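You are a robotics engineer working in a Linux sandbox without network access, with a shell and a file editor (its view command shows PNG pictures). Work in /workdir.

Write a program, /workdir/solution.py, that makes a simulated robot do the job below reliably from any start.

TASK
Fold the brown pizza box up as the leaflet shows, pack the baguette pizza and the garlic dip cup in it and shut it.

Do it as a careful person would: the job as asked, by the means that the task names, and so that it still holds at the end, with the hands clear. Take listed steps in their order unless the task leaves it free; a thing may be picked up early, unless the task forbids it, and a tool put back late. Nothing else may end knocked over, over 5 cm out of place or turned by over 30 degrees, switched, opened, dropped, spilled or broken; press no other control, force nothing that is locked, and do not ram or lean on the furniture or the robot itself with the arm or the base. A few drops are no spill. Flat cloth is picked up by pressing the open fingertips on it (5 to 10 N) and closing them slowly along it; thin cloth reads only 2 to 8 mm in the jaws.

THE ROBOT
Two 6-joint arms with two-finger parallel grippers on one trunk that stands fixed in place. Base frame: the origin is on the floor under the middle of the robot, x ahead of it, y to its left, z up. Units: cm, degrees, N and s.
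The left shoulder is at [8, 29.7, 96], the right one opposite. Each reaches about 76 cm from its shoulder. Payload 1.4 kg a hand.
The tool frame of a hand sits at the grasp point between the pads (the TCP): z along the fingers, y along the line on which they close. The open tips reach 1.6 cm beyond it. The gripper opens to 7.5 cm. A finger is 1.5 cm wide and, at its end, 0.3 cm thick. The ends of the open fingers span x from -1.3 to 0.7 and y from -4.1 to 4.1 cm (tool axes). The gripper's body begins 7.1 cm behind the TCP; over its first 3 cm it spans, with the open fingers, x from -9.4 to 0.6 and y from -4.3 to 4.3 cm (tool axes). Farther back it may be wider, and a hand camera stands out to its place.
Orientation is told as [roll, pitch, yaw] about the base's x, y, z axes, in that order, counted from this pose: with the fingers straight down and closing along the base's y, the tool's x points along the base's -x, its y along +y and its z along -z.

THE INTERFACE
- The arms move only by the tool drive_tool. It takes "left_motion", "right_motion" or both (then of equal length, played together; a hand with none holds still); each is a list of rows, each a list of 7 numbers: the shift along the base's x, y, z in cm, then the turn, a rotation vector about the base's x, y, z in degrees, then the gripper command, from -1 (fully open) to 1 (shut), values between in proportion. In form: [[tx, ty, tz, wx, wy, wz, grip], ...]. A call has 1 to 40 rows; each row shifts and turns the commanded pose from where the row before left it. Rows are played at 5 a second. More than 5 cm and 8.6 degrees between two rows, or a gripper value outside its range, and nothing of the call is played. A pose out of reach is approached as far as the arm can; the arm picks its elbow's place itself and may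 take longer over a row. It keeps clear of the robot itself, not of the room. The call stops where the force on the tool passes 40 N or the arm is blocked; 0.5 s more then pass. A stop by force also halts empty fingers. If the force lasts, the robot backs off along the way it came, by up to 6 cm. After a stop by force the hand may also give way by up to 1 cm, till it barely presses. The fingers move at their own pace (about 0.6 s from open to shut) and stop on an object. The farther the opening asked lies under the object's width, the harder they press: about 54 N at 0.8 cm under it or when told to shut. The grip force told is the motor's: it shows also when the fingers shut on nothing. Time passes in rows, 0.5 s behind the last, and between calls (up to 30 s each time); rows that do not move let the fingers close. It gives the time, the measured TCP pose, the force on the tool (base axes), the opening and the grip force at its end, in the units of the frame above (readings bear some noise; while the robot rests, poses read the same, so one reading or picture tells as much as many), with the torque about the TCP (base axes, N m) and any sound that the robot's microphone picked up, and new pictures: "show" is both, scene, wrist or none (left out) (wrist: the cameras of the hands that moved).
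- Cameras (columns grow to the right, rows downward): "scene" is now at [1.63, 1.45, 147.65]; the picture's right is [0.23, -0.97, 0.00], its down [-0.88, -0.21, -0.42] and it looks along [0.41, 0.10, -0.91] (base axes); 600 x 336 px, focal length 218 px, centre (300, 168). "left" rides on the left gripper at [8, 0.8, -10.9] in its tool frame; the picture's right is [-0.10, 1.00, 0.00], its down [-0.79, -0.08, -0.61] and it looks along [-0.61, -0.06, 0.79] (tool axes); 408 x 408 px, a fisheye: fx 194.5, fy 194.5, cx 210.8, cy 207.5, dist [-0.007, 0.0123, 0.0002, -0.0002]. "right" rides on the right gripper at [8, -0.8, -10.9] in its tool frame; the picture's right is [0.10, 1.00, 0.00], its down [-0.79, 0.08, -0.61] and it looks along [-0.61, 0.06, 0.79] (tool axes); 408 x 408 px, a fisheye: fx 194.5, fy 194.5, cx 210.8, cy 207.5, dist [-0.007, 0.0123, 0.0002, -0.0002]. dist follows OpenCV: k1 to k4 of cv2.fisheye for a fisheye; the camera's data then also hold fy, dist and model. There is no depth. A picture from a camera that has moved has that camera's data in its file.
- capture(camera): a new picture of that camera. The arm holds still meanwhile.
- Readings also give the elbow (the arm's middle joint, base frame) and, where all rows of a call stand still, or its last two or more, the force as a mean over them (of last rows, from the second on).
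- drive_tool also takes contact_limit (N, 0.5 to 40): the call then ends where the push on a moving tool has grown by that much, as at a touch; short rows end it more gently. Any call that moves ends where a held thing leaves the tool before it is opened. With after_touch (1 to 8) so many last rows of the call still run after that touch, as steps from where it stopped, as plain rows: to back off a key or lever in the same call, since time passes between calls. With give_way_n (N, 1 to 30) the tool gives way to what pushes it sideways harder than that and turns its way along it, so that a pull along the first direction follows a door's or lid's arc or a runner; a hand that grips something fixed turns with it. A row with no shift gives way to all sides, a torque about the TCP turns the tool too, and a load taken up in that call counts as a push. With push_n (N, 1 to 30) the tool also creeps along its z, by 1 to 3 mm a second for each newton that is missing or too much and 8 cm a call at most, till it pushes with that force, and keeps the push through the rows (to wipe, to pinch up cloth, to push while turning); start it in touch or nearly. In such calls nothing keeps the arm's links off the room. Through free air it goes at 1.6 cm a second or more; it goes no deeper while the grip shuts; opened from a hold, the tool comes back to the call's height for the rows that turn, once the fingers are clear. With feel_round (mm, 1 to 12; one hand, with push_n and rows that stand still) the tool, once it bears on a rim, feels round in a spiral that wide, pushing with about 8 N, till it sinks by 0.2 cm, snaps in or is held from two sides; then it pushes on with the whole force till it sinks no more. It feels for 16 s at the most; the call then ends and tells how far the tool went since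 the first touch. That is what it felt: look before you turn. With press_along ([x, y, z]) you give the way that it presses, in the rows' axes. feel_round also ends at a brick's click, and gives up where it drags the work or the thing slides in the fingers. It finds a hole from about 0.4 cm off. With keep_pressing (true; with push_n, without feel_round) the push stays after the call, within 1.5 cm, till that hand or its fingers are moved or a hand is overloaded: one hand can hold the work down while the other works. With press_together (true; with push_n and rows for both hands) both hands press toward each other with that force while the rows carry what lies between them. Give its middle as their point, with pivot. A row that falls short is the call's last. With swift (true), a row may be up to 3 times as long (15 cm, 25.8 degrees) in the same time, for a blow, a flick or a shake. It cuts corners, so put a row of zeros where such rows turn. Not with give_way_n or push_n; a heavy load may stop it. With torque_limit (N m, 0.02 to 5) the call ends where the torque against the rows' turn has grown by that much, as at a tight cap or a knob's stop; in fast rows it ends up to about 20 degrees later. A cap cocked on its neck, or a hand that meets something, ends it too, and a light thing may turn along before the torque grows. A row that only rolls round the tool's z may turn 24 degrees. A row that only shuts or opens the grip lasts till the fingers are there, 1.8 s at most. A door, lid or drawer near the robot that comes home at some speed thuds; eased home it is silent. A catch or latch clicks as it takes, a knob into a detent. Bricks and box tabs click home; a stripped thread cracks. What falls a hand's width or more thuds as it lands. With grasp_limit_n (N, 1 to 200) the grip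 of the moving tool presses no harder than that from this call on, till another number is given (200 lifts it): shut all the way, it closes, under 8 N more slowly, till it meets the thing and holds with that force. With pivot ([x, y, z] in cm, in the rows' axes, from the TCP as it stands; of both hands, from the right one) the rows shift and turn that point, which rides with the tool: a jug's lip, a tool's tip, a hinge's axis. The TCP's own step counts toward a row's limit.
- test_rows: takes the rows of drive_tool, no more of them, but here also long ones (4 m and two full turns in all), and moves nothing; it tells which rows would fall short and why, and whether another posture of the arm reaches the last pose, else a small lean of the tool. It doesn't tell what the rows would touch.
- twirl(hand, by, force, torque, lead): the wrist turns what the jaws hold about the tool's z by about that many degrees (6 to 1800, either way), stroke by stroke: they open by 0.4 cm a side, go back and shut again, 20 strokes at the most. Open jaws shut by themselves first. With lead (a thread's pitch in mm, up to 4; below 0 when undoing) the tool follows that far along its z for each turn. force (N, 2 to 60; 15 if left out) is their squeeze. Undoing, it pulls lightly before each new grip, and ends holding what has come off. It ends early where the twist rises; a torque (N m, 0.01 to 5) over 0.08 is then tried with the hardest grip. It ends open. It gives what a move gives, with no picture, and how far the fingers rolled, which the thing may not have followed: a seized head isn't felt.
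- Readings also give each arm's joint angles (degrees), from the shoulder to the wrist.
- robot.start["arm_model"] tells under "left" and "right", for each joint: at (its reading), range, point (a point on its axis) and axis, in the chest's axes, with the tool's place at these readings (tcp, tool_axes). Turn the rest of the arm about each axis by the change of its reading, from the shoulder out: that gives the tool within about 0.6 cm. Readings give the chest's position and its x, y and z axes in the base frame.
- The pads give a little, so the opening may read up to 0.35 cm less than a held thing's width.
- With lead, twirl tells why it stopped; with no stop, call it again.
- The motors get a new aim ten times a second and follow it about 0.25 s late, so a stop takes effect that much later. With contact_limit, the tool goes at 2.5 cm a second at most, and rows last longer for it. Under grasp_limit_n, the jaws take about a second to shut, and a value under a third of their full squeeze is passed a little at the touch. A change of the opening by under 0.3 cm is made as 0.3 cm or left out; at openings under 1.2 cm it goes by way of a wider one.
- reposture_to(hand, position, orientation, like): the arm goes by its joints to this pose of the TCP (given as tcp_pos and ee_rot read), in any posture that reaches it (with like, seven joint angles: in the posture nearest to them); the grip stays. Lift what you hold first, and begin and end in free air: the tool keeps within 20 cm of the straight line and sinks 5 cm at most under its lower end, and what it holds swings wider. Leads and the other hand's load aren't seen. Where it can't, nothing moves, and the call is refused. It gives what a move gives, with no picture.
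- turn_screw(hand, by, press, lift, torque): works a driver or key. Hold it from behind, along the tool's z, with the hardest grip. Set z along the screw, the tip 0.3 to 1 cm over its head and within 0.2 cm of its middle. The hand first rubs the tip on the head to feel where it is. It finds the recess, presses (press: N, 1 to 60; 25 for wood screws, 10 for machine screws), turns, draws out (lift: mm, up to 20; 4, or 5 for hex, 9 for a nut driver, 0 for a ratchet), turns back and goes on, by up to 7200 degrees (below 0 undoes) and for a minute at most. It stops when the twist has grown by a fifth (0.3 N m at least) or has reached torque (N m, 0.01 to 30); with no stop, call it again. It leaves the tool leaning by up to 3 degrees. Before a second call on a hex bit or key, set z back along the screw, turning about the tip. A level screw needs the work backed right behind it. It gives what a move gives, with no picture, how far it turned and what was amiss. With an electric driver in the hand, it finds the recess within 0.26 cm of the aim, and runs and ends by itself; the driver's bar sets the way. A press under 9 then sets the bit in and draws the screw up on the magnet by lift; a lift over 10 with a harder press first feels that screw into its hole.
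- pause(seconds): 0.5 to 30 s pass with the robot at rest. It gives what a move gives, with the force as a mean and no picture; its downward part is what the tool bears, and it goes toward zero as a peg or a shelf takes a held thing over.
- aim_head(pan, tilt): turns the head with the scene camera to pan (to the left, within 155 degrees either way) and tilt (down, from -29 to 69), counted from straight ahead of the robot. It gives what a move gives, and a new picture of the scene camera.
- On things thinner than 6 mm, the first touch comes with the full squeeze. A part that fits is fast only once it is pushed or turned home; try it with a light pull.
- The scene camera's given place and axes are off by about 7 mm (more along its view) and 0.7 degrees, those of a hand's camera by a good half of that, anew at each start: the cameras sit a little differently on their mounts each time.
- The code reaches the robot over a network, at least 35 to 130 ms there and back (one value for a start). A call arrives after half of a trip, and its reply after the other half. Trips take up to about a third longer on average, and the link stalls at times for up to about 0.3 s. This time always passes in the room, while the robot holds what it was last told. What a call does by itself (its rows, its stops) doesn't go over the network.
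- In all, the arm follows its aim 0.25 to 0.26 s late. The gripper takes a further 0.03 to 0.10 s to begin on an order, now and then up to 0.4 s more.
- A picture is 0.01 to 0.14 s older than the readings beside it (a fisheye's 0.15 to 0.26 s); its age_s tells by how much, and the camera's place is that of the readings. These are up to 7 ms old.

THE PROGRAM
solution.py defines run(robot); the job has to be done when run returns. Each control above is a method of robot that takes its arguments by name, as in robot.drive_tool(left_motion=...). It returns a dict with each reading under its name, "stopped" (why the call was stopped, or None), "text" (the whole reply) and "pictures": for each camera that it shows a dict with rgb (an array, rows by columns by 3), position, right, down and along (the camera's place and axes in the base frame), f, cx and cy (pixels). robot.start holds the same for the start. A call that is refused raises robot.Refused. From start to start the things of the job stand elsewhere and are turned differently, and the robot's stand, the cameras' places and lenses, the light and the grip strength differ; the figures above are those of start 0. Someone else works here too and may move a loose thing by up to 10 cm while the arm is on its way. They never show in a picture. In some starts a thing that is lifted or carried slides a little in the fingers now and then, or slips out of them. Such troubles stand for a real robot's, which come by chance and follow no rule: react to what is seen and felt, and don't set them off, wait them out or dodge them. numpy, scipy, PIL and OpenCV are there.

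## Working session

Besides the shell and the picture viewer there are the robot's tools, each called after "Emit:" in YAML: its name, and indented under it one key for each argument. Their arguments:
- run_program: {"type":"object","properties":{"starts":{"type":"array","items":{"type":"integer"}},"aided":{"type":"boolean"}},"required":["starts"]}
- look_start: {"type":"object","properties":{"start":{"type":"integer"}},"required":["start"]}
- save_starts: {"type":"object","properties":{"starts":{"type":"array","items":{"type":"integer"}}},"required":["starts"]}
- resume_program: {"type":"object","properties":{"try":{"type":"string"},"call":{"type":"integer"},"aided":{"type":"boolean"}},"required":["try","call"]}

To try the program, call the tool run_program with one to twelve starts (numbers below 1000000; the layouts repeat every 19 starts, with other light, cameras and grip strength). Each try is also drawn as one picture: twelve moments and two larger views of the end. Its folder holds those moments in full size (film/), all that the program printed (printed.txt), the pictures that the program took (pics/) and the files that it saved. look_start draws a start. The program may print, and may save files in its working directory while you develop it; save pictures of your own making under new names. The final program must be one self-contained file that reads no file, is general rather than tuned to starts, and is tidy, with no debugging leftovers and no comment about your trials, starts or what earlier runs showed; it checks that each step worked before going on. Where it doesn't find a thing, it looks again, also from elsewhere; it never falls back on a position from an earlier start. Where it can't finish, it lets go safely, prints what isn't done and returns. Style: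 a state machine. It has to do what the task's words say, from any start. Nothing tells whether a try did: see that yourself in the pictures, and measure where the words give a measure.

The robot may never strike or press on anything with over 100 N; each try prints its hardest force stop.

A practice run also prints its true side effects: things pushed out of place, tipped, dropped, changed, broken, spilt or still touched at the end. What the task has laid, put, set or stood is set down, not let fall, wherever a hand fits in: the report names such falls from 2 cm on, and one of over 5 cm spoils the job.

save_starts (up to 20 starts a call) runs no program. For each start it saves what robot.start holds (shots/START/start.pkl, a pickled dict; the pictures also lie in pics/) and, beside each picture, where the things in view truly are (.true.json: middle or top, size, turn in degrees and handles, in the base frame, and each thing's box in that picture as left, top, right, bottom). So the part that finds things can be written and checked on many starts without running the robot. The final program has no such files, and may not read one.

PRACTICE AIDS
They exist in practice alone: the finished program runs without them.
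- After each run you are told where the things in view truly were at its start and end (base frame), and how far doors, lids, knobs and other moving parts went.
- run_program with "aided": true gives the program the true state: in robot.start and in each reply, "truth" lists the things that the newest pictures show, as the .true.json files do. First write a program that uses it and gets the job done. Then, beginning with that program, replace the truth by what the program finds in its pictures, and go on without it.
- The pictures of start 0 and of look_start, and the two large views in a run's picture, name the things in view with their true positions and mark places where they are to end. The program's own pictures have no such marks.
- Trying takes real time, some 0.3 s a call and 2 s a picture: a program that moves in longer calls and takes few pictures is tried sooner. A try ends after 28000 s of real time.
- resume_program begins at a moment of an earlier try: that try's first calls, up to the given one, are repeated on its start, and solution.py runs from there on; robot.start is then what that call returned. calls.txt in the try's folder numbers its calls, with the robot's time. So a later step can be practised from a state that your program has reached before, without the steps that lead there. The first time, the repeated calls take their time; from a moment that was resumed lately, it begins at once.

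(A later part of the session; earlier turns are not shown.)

View /workdir/view/sheet2.png

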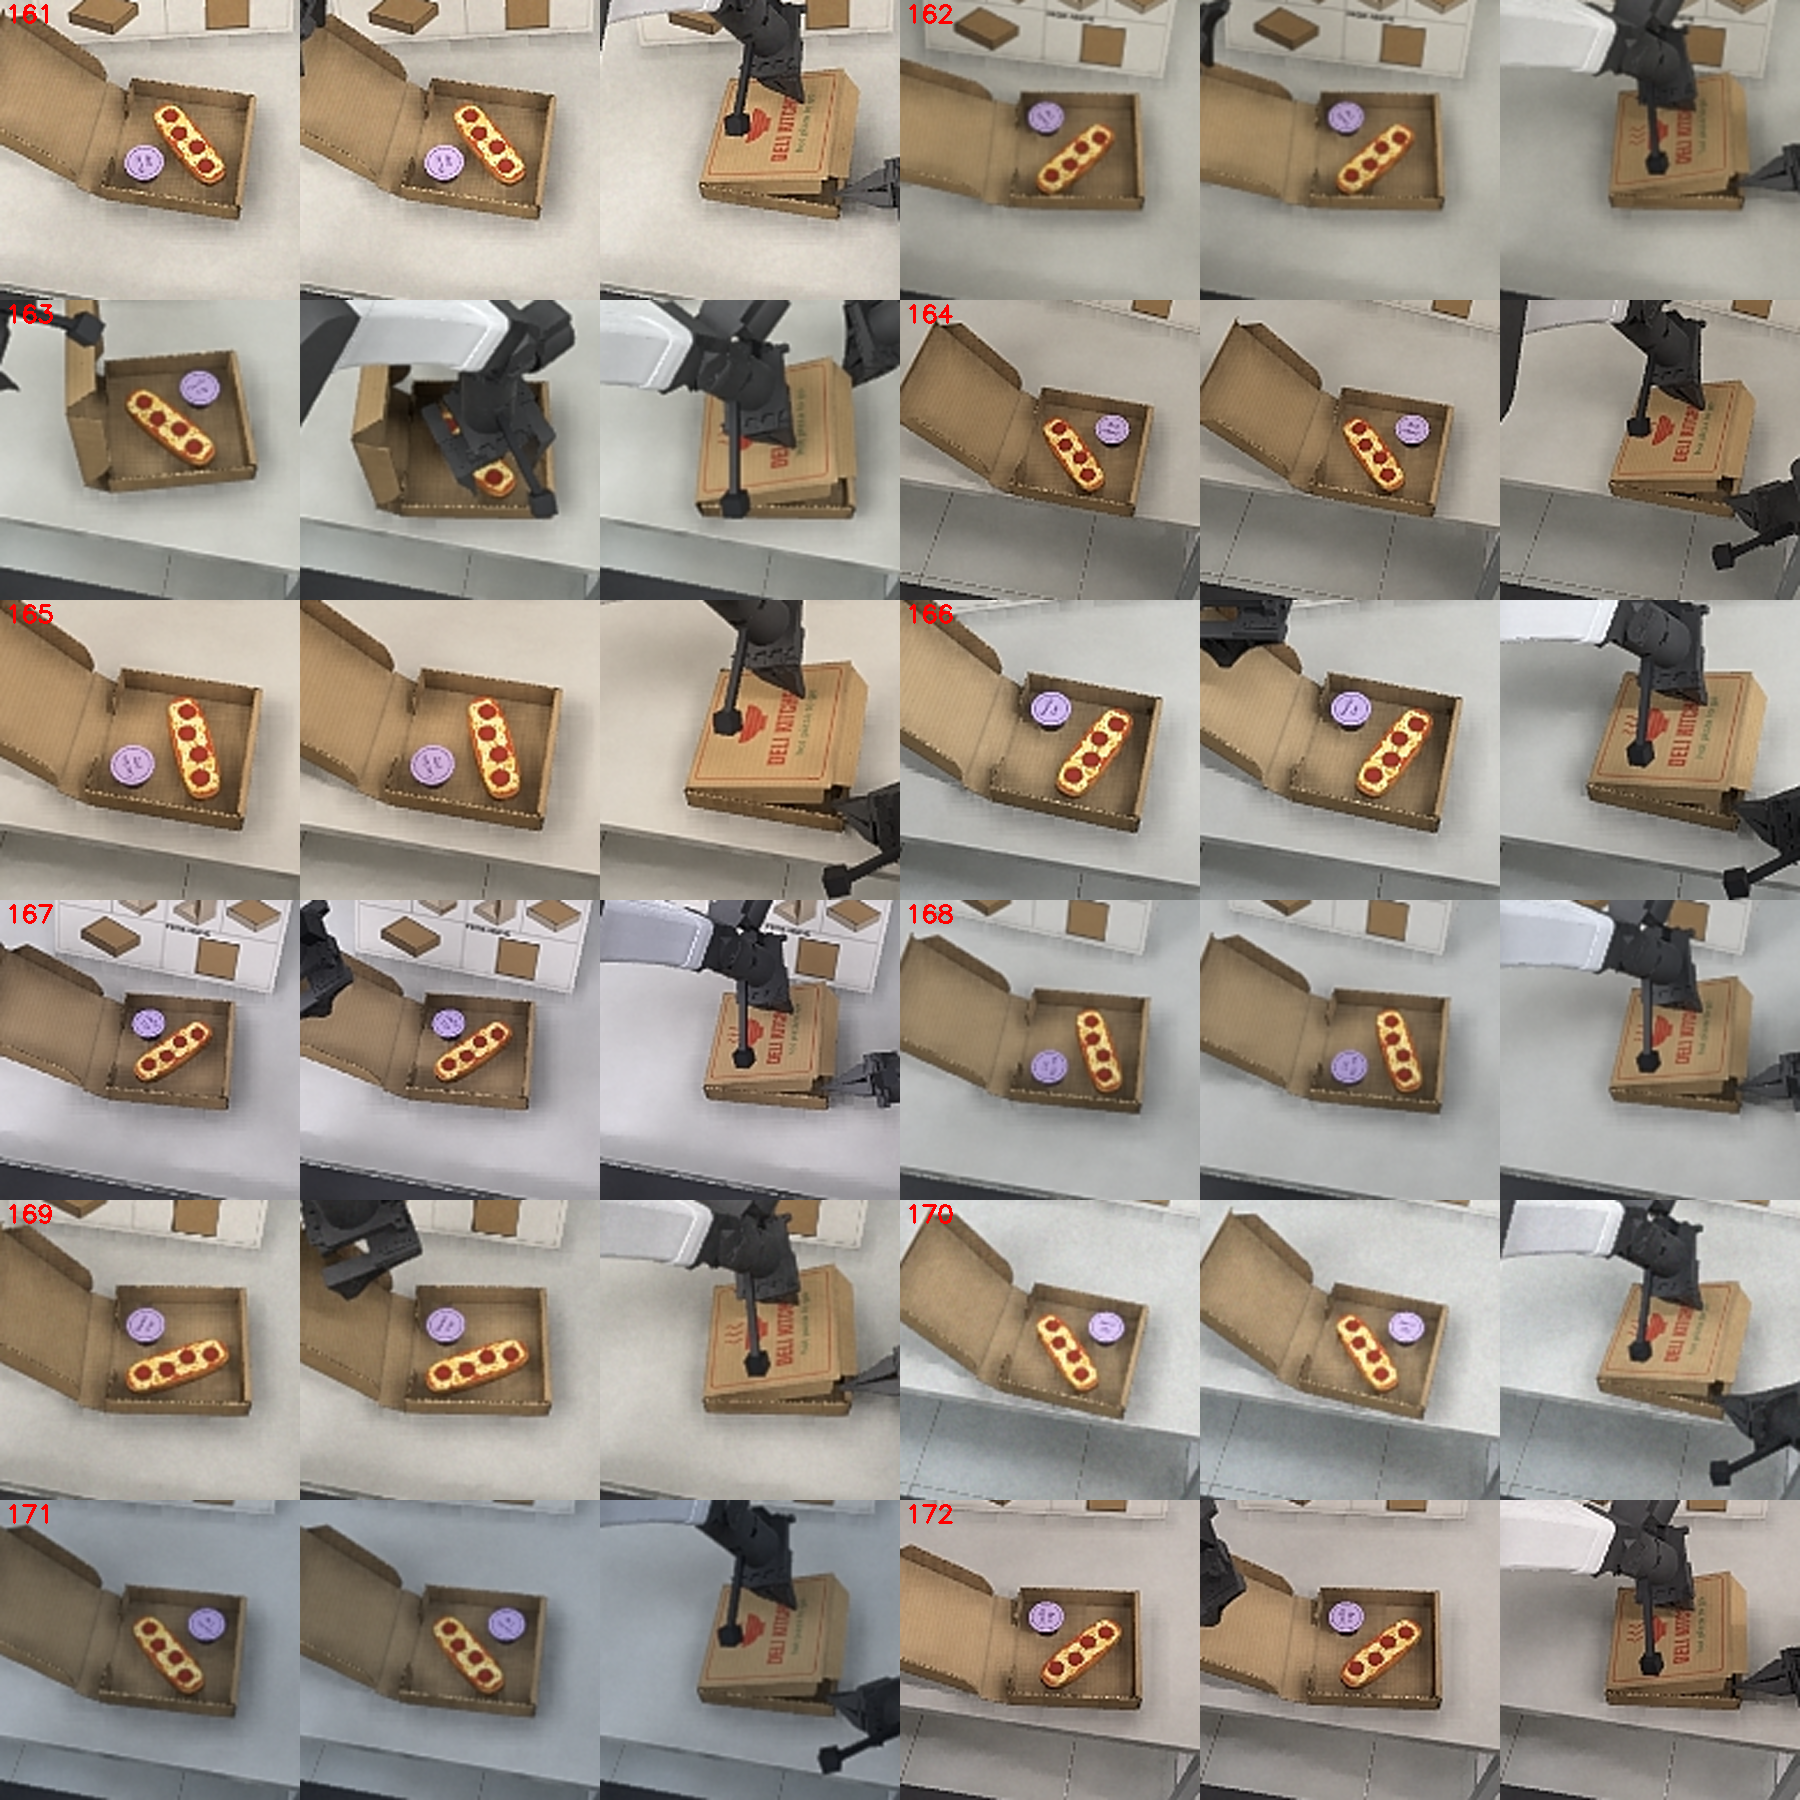

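```bash
cd /workdir && cat pp.py && ls runs/123_start163/pics/*.png | tail -32 | xargs -n1 basename | tr '\n' ' '; echo; tail -130 runs/123_start163/calls.txt | cut -c1-170
```

```text
import sys,cv2,numpy as np,glob
d=sys.argv[1]; ims=[]
for n in sys.argv[2:]:
    f=glob.glob(f'runs/{d}/pics/{n}_*.png')[0]; im=cv2.imread(f)
    if 'scene' in f: im=im[60:260,190:390]
    else: im=im[::-1,::-1].copy()
    im=cv2.resize(im,(400,400),interpolation=cv2.INTER_CUBIC); cv2.putText(im,f.split('/')[-1][:-4],(5,22),0,.7,(0,0,255),2); ims.append(im)
while len(ims)%4: ims.append(ims[0]*0)
cv2.imwrite('view/a.png',np.vstack([np.hstack(ims[i:i+4]) for i in range(0,len(ims),4)]))
677_scene.png 678_scene.png 679_scene.png 681_left.png 683_left.png 685_left.png 690_left.png 691_left.png 694_left.png 697_scene.png 698_scene.png 700_left.png 702_left.png 704_left.png 705_scene.png 707_right.png 711_left.png 715_scene.png 724_scene.png 725_scene.png 727_left.png 728_scene.png 731_left.png 736_scene.png 737_left.png 741_right.png 745_left.png 749_scene.png 762_scene.png 763_scene.png 765_left.png 767_scene.png 
599 1547.4 s drive_tool
600 1547.4 s capture
601 1548.7 s drive_tool
602 1551.8 s drive_tool
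603 1555.7 s drive_tool
604 1558.5 s drive_tool
605 1558.5 s capture
606 1558.7 s capture
607 1560.2 s drive_tool
608 1567.6 s drive_tool
609 1568.7 s aim_head
610 1568.7 s capture
611 1577.2 s drive_tool
612 1577.2 s capture
613 1583.7 s drive_tool
614 1583.7 s capture
615 1585.1 s drive_tool
616 1586.6 s drive_tool
617 1591.2 s drive_tool
618 1599.4 s drive_tool
619 1599.4 s capture
620 1599.6 s capture
621 1601.6 s drive_tool
622 1603.9 s drive_tool
623 1604.0 s capture
624 1605.5 s drive_tool
625 1613.2 s drive_tool
626 1614.2 s aim_head
627 1614.2 s capture
628 1624.2 s drive_tool
629 1624.3 s capture
630 1627.1 s drive_tool
631 1627.2 s capture
632 1633.7 s drive_tool
633 1640.3 s drive_tool
634 1640.4 s capture
635 1641.8 s drive_tool
636 1648.2 s drive_tool
637 1649.3 s aim_head
638 1649.3 s capture
639 1654.1 s aim_head
640 1654.2 s capture
641 1664.1 s drive_tool
642 1664.2 s capture
643 1667.2 s drive_tool
644 1667.2 s capture
645 1671.6 s drive_tool
646 1671.6 s capture
647 1672.9 s drive_tool
648 1674.4 s drive_tool
649 1679.2 s drive_tool
650 1683.6 s drive_tool
651 1683.6 s capture
652 1683.8 s capture
653 1686.6 s drive_tool
654 1689.0 s drive_tool
655 1689.0 s capture
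656 1690.3 s drive_tool
657 1696.7 s drive_tool
658 1697.8 s aim_head
659 1698.0 s capture
660 1708.1 s drive_tool
661 1708.1 s capture
662 1710.3 s drive_tool
663 1710.4 s capture
664 1716.0 s drive_tool
665 1716.0 s capture
666 1716.4 s capture
667 1722.3 s drive_tool
668 1722.4 s capture
669 1723.9 s drive_tool
670 1727.0 s drive_tool
671 1733.5 s drive_tool
672 1733.5 s capture
673 1735.2 s drive_tool
674 1738.6 s drive_tool
675 1745.5 s drive_tool
676 1745.6 s capture
677 1749.6 s drive_tool
678 1751.9 s drive_tool
679 1753.7 s drive_tool
680 1759.6 s drive_tool
681 1763.0 s drive_tool
682 1765.1 s drive_tool
683 1768.1 s drive_tool
684 1773.8 s drive_tool
685 1774.9 s aim_head
686 1774.9 s capture
687 1785.7 s drive_tool
688 1785.7 s capture
689 1786.0 s capture
690 1797.0 s drive_tool
691 1797.9 s drive_tool
692 1798.0 s capture
693 1799.3 s drive_tool
694 1802.1 s drive_tool
695 1805.8 s drive_tool
696 1808.4 s drive_tool
697 1808.4 s capture
698 1808.6 s capture
699 1817.5 s drive_tool
700 1821.3 s drive_tool
701 1827.3 s drive_tool
702 1827.3 s capture
703 1828.8 s drive_tool
704 1832.0 s drive_tool
705 1835.5 s drive_tool
706 1835.6 s capture
707 1837.2 s drive_tool
708 1840.6 s drive_tool
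709 1847.0 s drive_tool
710 1847.0 s capture
711 1851.3 s drive_tool
712 1853.4 s drive_tool
713 1855.2 s drive_tool
714 1856.9 s drive_tool
715 1865.5 s drive_tool
716 1870.0 s drive_tool
717 1873.2 s drive_tool
718 1876.5 s drive_tool
719 1877.7 s drive_tool
720 1879.1 s drive_tool
721 1882.7 s drive_tool
722 1888.7 s drive_tool
723 1889.7 s aim_head
724 1889.8 s capture
725 1901.9 s drive_tool
726 1902.0 s capture
727 1909.5 s drive_tool
728 1909.5 s capture
```

```bash
cd /workdir && python3 pp.py 123_start163 697 704 705 707 711 715 724 727 728 731 736 737 741 745 749 762
```

```text
(no output)
```

View /workdir/view/a.png

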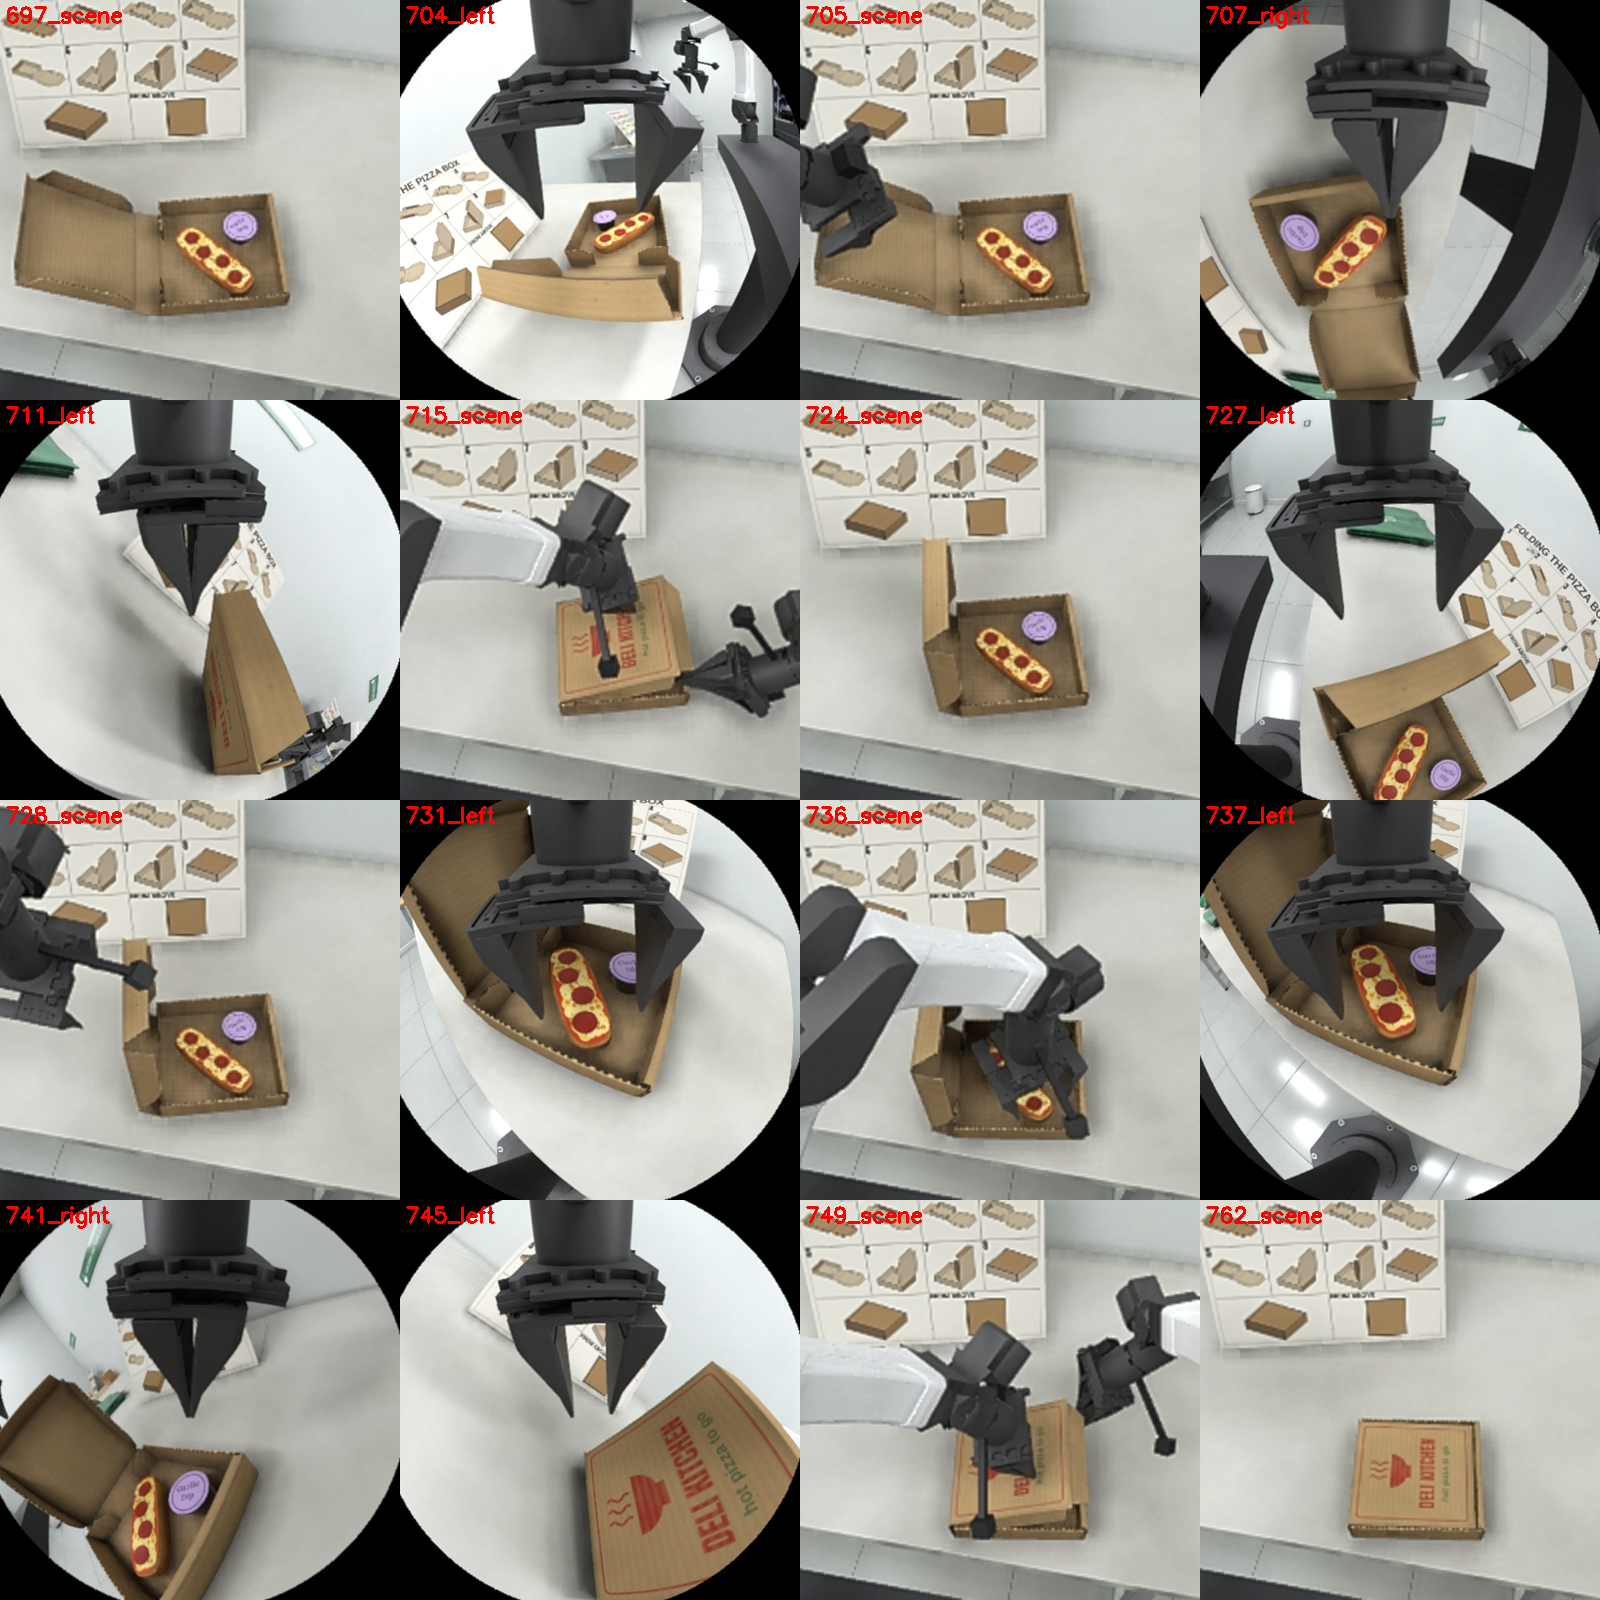

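```bash
cd /workdir && ls runs/123_start171/pics/*.png | head -130 | xargs -n1 basename | tr '\n' ' '; echo; ls runs/123_start171; grep -n -i "stop\|force" runs/123_start171/calls.txt | head
```

```text
000_left.png 000_right.png 000_scene.png 004_scene.png 005_scene.png 008_left.png 010_left.png 013_left.png 015_left.png 020_right.png 022_right.png 025_right.png 027_right.png 030_scene.png 033_right.png 035_right.png 042_right.png 046_right.png 049_left.png 055_scene.png 056_left.png 058_left.png 066_scene.png 067_left.png 069_left.png 077_scene.png 078_left.png 079_scene.png 083_left.png 092_left.png 093_scene.png 095_left.png 104_left.png 105_scene.png 107_left.png 116_left.png 119_left.png 120_scene.png 122_left.png 130_left.png 131_scene.png 133_left.png 141_left.png 142_scene.png 144_left.png 152_left.png 153_scene.png 155_left.png 163_left.png 164_scene.png 166_left.png 174_left.png 175_scene.png 177_left.png 185_left.png 186_scene.png 188_left.png 196_left.png 197_scene.png 199_left.png 207_left.png 208_scene.png 210_left.png 217_left.png 218_scene.png 220_left.png 227_left.png 228_scene.png 230_left.png 237_left.png 238_scene.png 240_left.png 247_left.png 248_scene.png 250_left.png 257_left.png 258_scene.png 260_left.png 267_left.png 268_scene.png 271_right.png 279_right.png 280_scene.png 284_left.png 292_left.png 293_scene.png 295_left.png 302_left.png 303_scene.png 305_left.png 312_left.png 314_scene.png 315_scene.png 316_scene.png 318_left.png 325_left.png 326_scene.png 328_left.png 332_right.png 339_right.png 342_right.png 345_left.png 346_scene.png 348_left.png 352_right.png 359_left.png 360_scene.png 363_right.png 367_left.png 375_left.png 377_left.png 378_scene.png 381_right.png 385_left.png 391_right.png 392_scene.png 395_left.png 402_left.png 403_scene.png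 405_left.png 412_left.png 414_left.png 416_left.png 417_scene.png 419_left.png 426_left.png 428_left.png 429_scene.png 431_left.png 438_left.png 
calls.txt
film
film.png
pics
printed.txt
solution.py
```

```bash
cd /workdir && cat src/g_fold.py
```

```text
# ---------------------------------------------------------------- creasing a flap that lies on the table

Flap = namedtuple('Flap', 'middle outward length spread panels')
FLAPS = {'inner': Flap((0, -14.2), (0, -1), 4.33, 1.9, ('top', 'inner')),
         'side+': Flap((9.05, 0), (1, 0), 4.3, 3.5, ('side+',)),
         'side-': Flap((-9.05, 0), (-1, 0), 4.3, 3.5, ('side-',)),
         'flap': Flap((0, 32.), (0, 1), 3.35, 3, ('flap',))}


def sprung_from(bend):
    """The angle to which a crease springs back from this bend."""
    return .58 * (bend - 10)


class Stroke:
    """One bend of a flap by one hand.

    The inner fingertip pins the card to the table behind the crease. The outer finger takes the
    flap's edge, and the hand leans inwards about the inner tip while the jaws close. A flat flap
    is lifted by friction alone, so it takes a few strokes, each from the bend that the last one left.
    """

    def __init__(self, box, flap, bend, goal, along, roll, flip, effort=1., most_lean=28.):
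        self.length, self.bend, self.roll, self.flip, self.most_lean = flap.length, bend, roll, flip, most_lean
        self.effort, self.choices = effort, (along, roll, flip, effort)
        self.out = box[:3, :3] @ [*flap.outward, 0]
        self.crease = place(box, [*flap.middle, CARD]) + along * cross(Z, self.out)
        self.flat = bend < 11
        stiff = bend < 4.5 and len(flap.panels) == 1
        self.inset = 1. if stiff else min(6.9 - self.length * cos(bend), self.length * (.8 if bend < 44 else 1.3))
        self.inset = min(self.inset, 2.3) if self.flat else self.inset
        self.lean, self.skew = (-atan(CARD, self.length + self.inset) if self.flat else 0.), 0.
        self.end = min(goal, 30. if stiff else 60. if bend < 18 else 110. if bend < 44 else
                       132. if self.inset < self.length + .5 else 180.)
        self.squeeze = 15. if stiff else 12.
        self.tip = self.crease - self.inset * self.out
        self.last = self.lean, self.start_width()

    def goal(self, lean, width, lift=0., down=0., inward=0., share=0., opening=None):
        """The hand with its inner tip `lift` over its place; the press acts at `share` of the way to the outer tip."""
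        R = grip_axes(self.out, -lean - self.skew, self.roll, self.flip)
        across, at = self.flip * R[:, 1], self.tip + lift * Z
        return Goal(frame(R, at + across * width / 2 - TIP * R[:, 2]), width if opening is None else opening,
                    -self.effort * (down * Z + inward * self.out), at + share * width * across)

    def anchor(self, pose, width):
        """Counts on from where the inner tip has come down; two tips down also tell the hand's true lean."""
        self.tip = place(pose, [0, -self.flip * width / 2, TIP])
        self.inset = (self.crease - self.tip) @ self.out
        if self.flat:
            self.skew = np.clip(atan(self.flip * pose[2, 1], 1) + atan(CARD, width), -3, 3)

    def feel(self, pose, width):
        """With the edge between the jaws, their width tells how far the inner tip is from the crease."""
        self.tip = place(pose, [0, -self.flip * width / 2, TIP])
        self.inset = width + .1 - self.length * cos(self.bend)

    def gain(self):
        """By how much more the flap should stay bent after the stroke."""
        return max(.6 * (self.end - 11) - self.bend, 0)

    def width_at(self, bend, lean):
        if bend - lean < 90:
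            return self.length * cos(bend - lean) + self.inset * cos(lean) + CARD / 2 * sin(bend - lean)
        return (self.inset * sin(bend) + CARD) / sin(bend - lean)

    def lean_at(self, bend):
        """The lean at which the flap's edge stays on the same spot of the outer pad."""
        leans = np.linspace(-5, 60, 131)
        overlap = self.length * sin(bend - leans) - self.inset * sin(leans)
        first = self.length * sin(self.bend - self.lean) - self.inset * sin(self.lean)
        return np.interp(-first, -overlap, leans)

    def start_width(self):
        return min(OPEN, self.width_at(self.bend, self.lean) + .9)

    def hover(self):
        return self.goal(self.lean, self.start_width(), lift=self.length * sin(self.bend) + 1.5)

    def landing(self):
        width = self.start_width()
        return [self.goal(self.lean, width, lift=1), self.goal(self.lean, width),
                self.goal(self.lean, width, down=18, share=.5 if self.flat else 0)]

    def taking(self):
        width, press = self.width_at(self.bend, self.lean), dict(down=23, inward=4, share=.25 * self.flat)
        return [self.goal(self.lean, self.start_width(), **press),
                self.goal(self.lean, width, **press, opening=width - 1.2 * (self.bend < 35))]

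    def bending(self):
        goals = []
        for bend in np.r_[[self.bend] * 3 * int(self.bend < 18), np.linspace(self.bend, self.end, 9)[1:]]:
            lean = self.lean_at(bend) if self.bend < 44 else self.most_lean * min(1, (bend - self.bend) / 40)
            if lean > self.most_lean + 2 and self.bend < 18:
                break
            lean = min(lean, self.most_lean)
            width, over = self.width_at(bend, lean), np.clip((bend - 115) / 35, 0, 1)
            inward = (5.5 if self.flat else 4.5) * (1 - .5 * over)
            press = dict(down=26 - 3 * over, inward=inward, share=.85 * over - .15)
            goals.append(self.goal(lean, width, **press, opening=max(width - (1.3 if self.bend < 18 else .6), 0)))
            self.last, reached = (lean, width), bend
        self.end = reached
        return goals

    def outline(self):
        return [self.landing()[-1], *self.bending()[::-3], self.hover()]

    def leaving(self):
        """The tip keeps the card pinned until the flap has sprung back."""
        lean, width = self.last
        wide = min(OPEN, width + 4.5)
        opening = [self.goal(lean * (1 - .6 * t), width + (wide - width) * t, down=20) for t in (.25, .5, .75, 1, 1)]
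        return opening + [self.goal(.4 * lean, wide), self.goal(.2 * lean, wide, lift=self.length + 1.5)]
```

```bash
cd /workdir && python3 pp.py 123_start171 131 133 141 153 155 163 175 186 197 208 218 238 258 280 303 326
```

```text
(no output)
```

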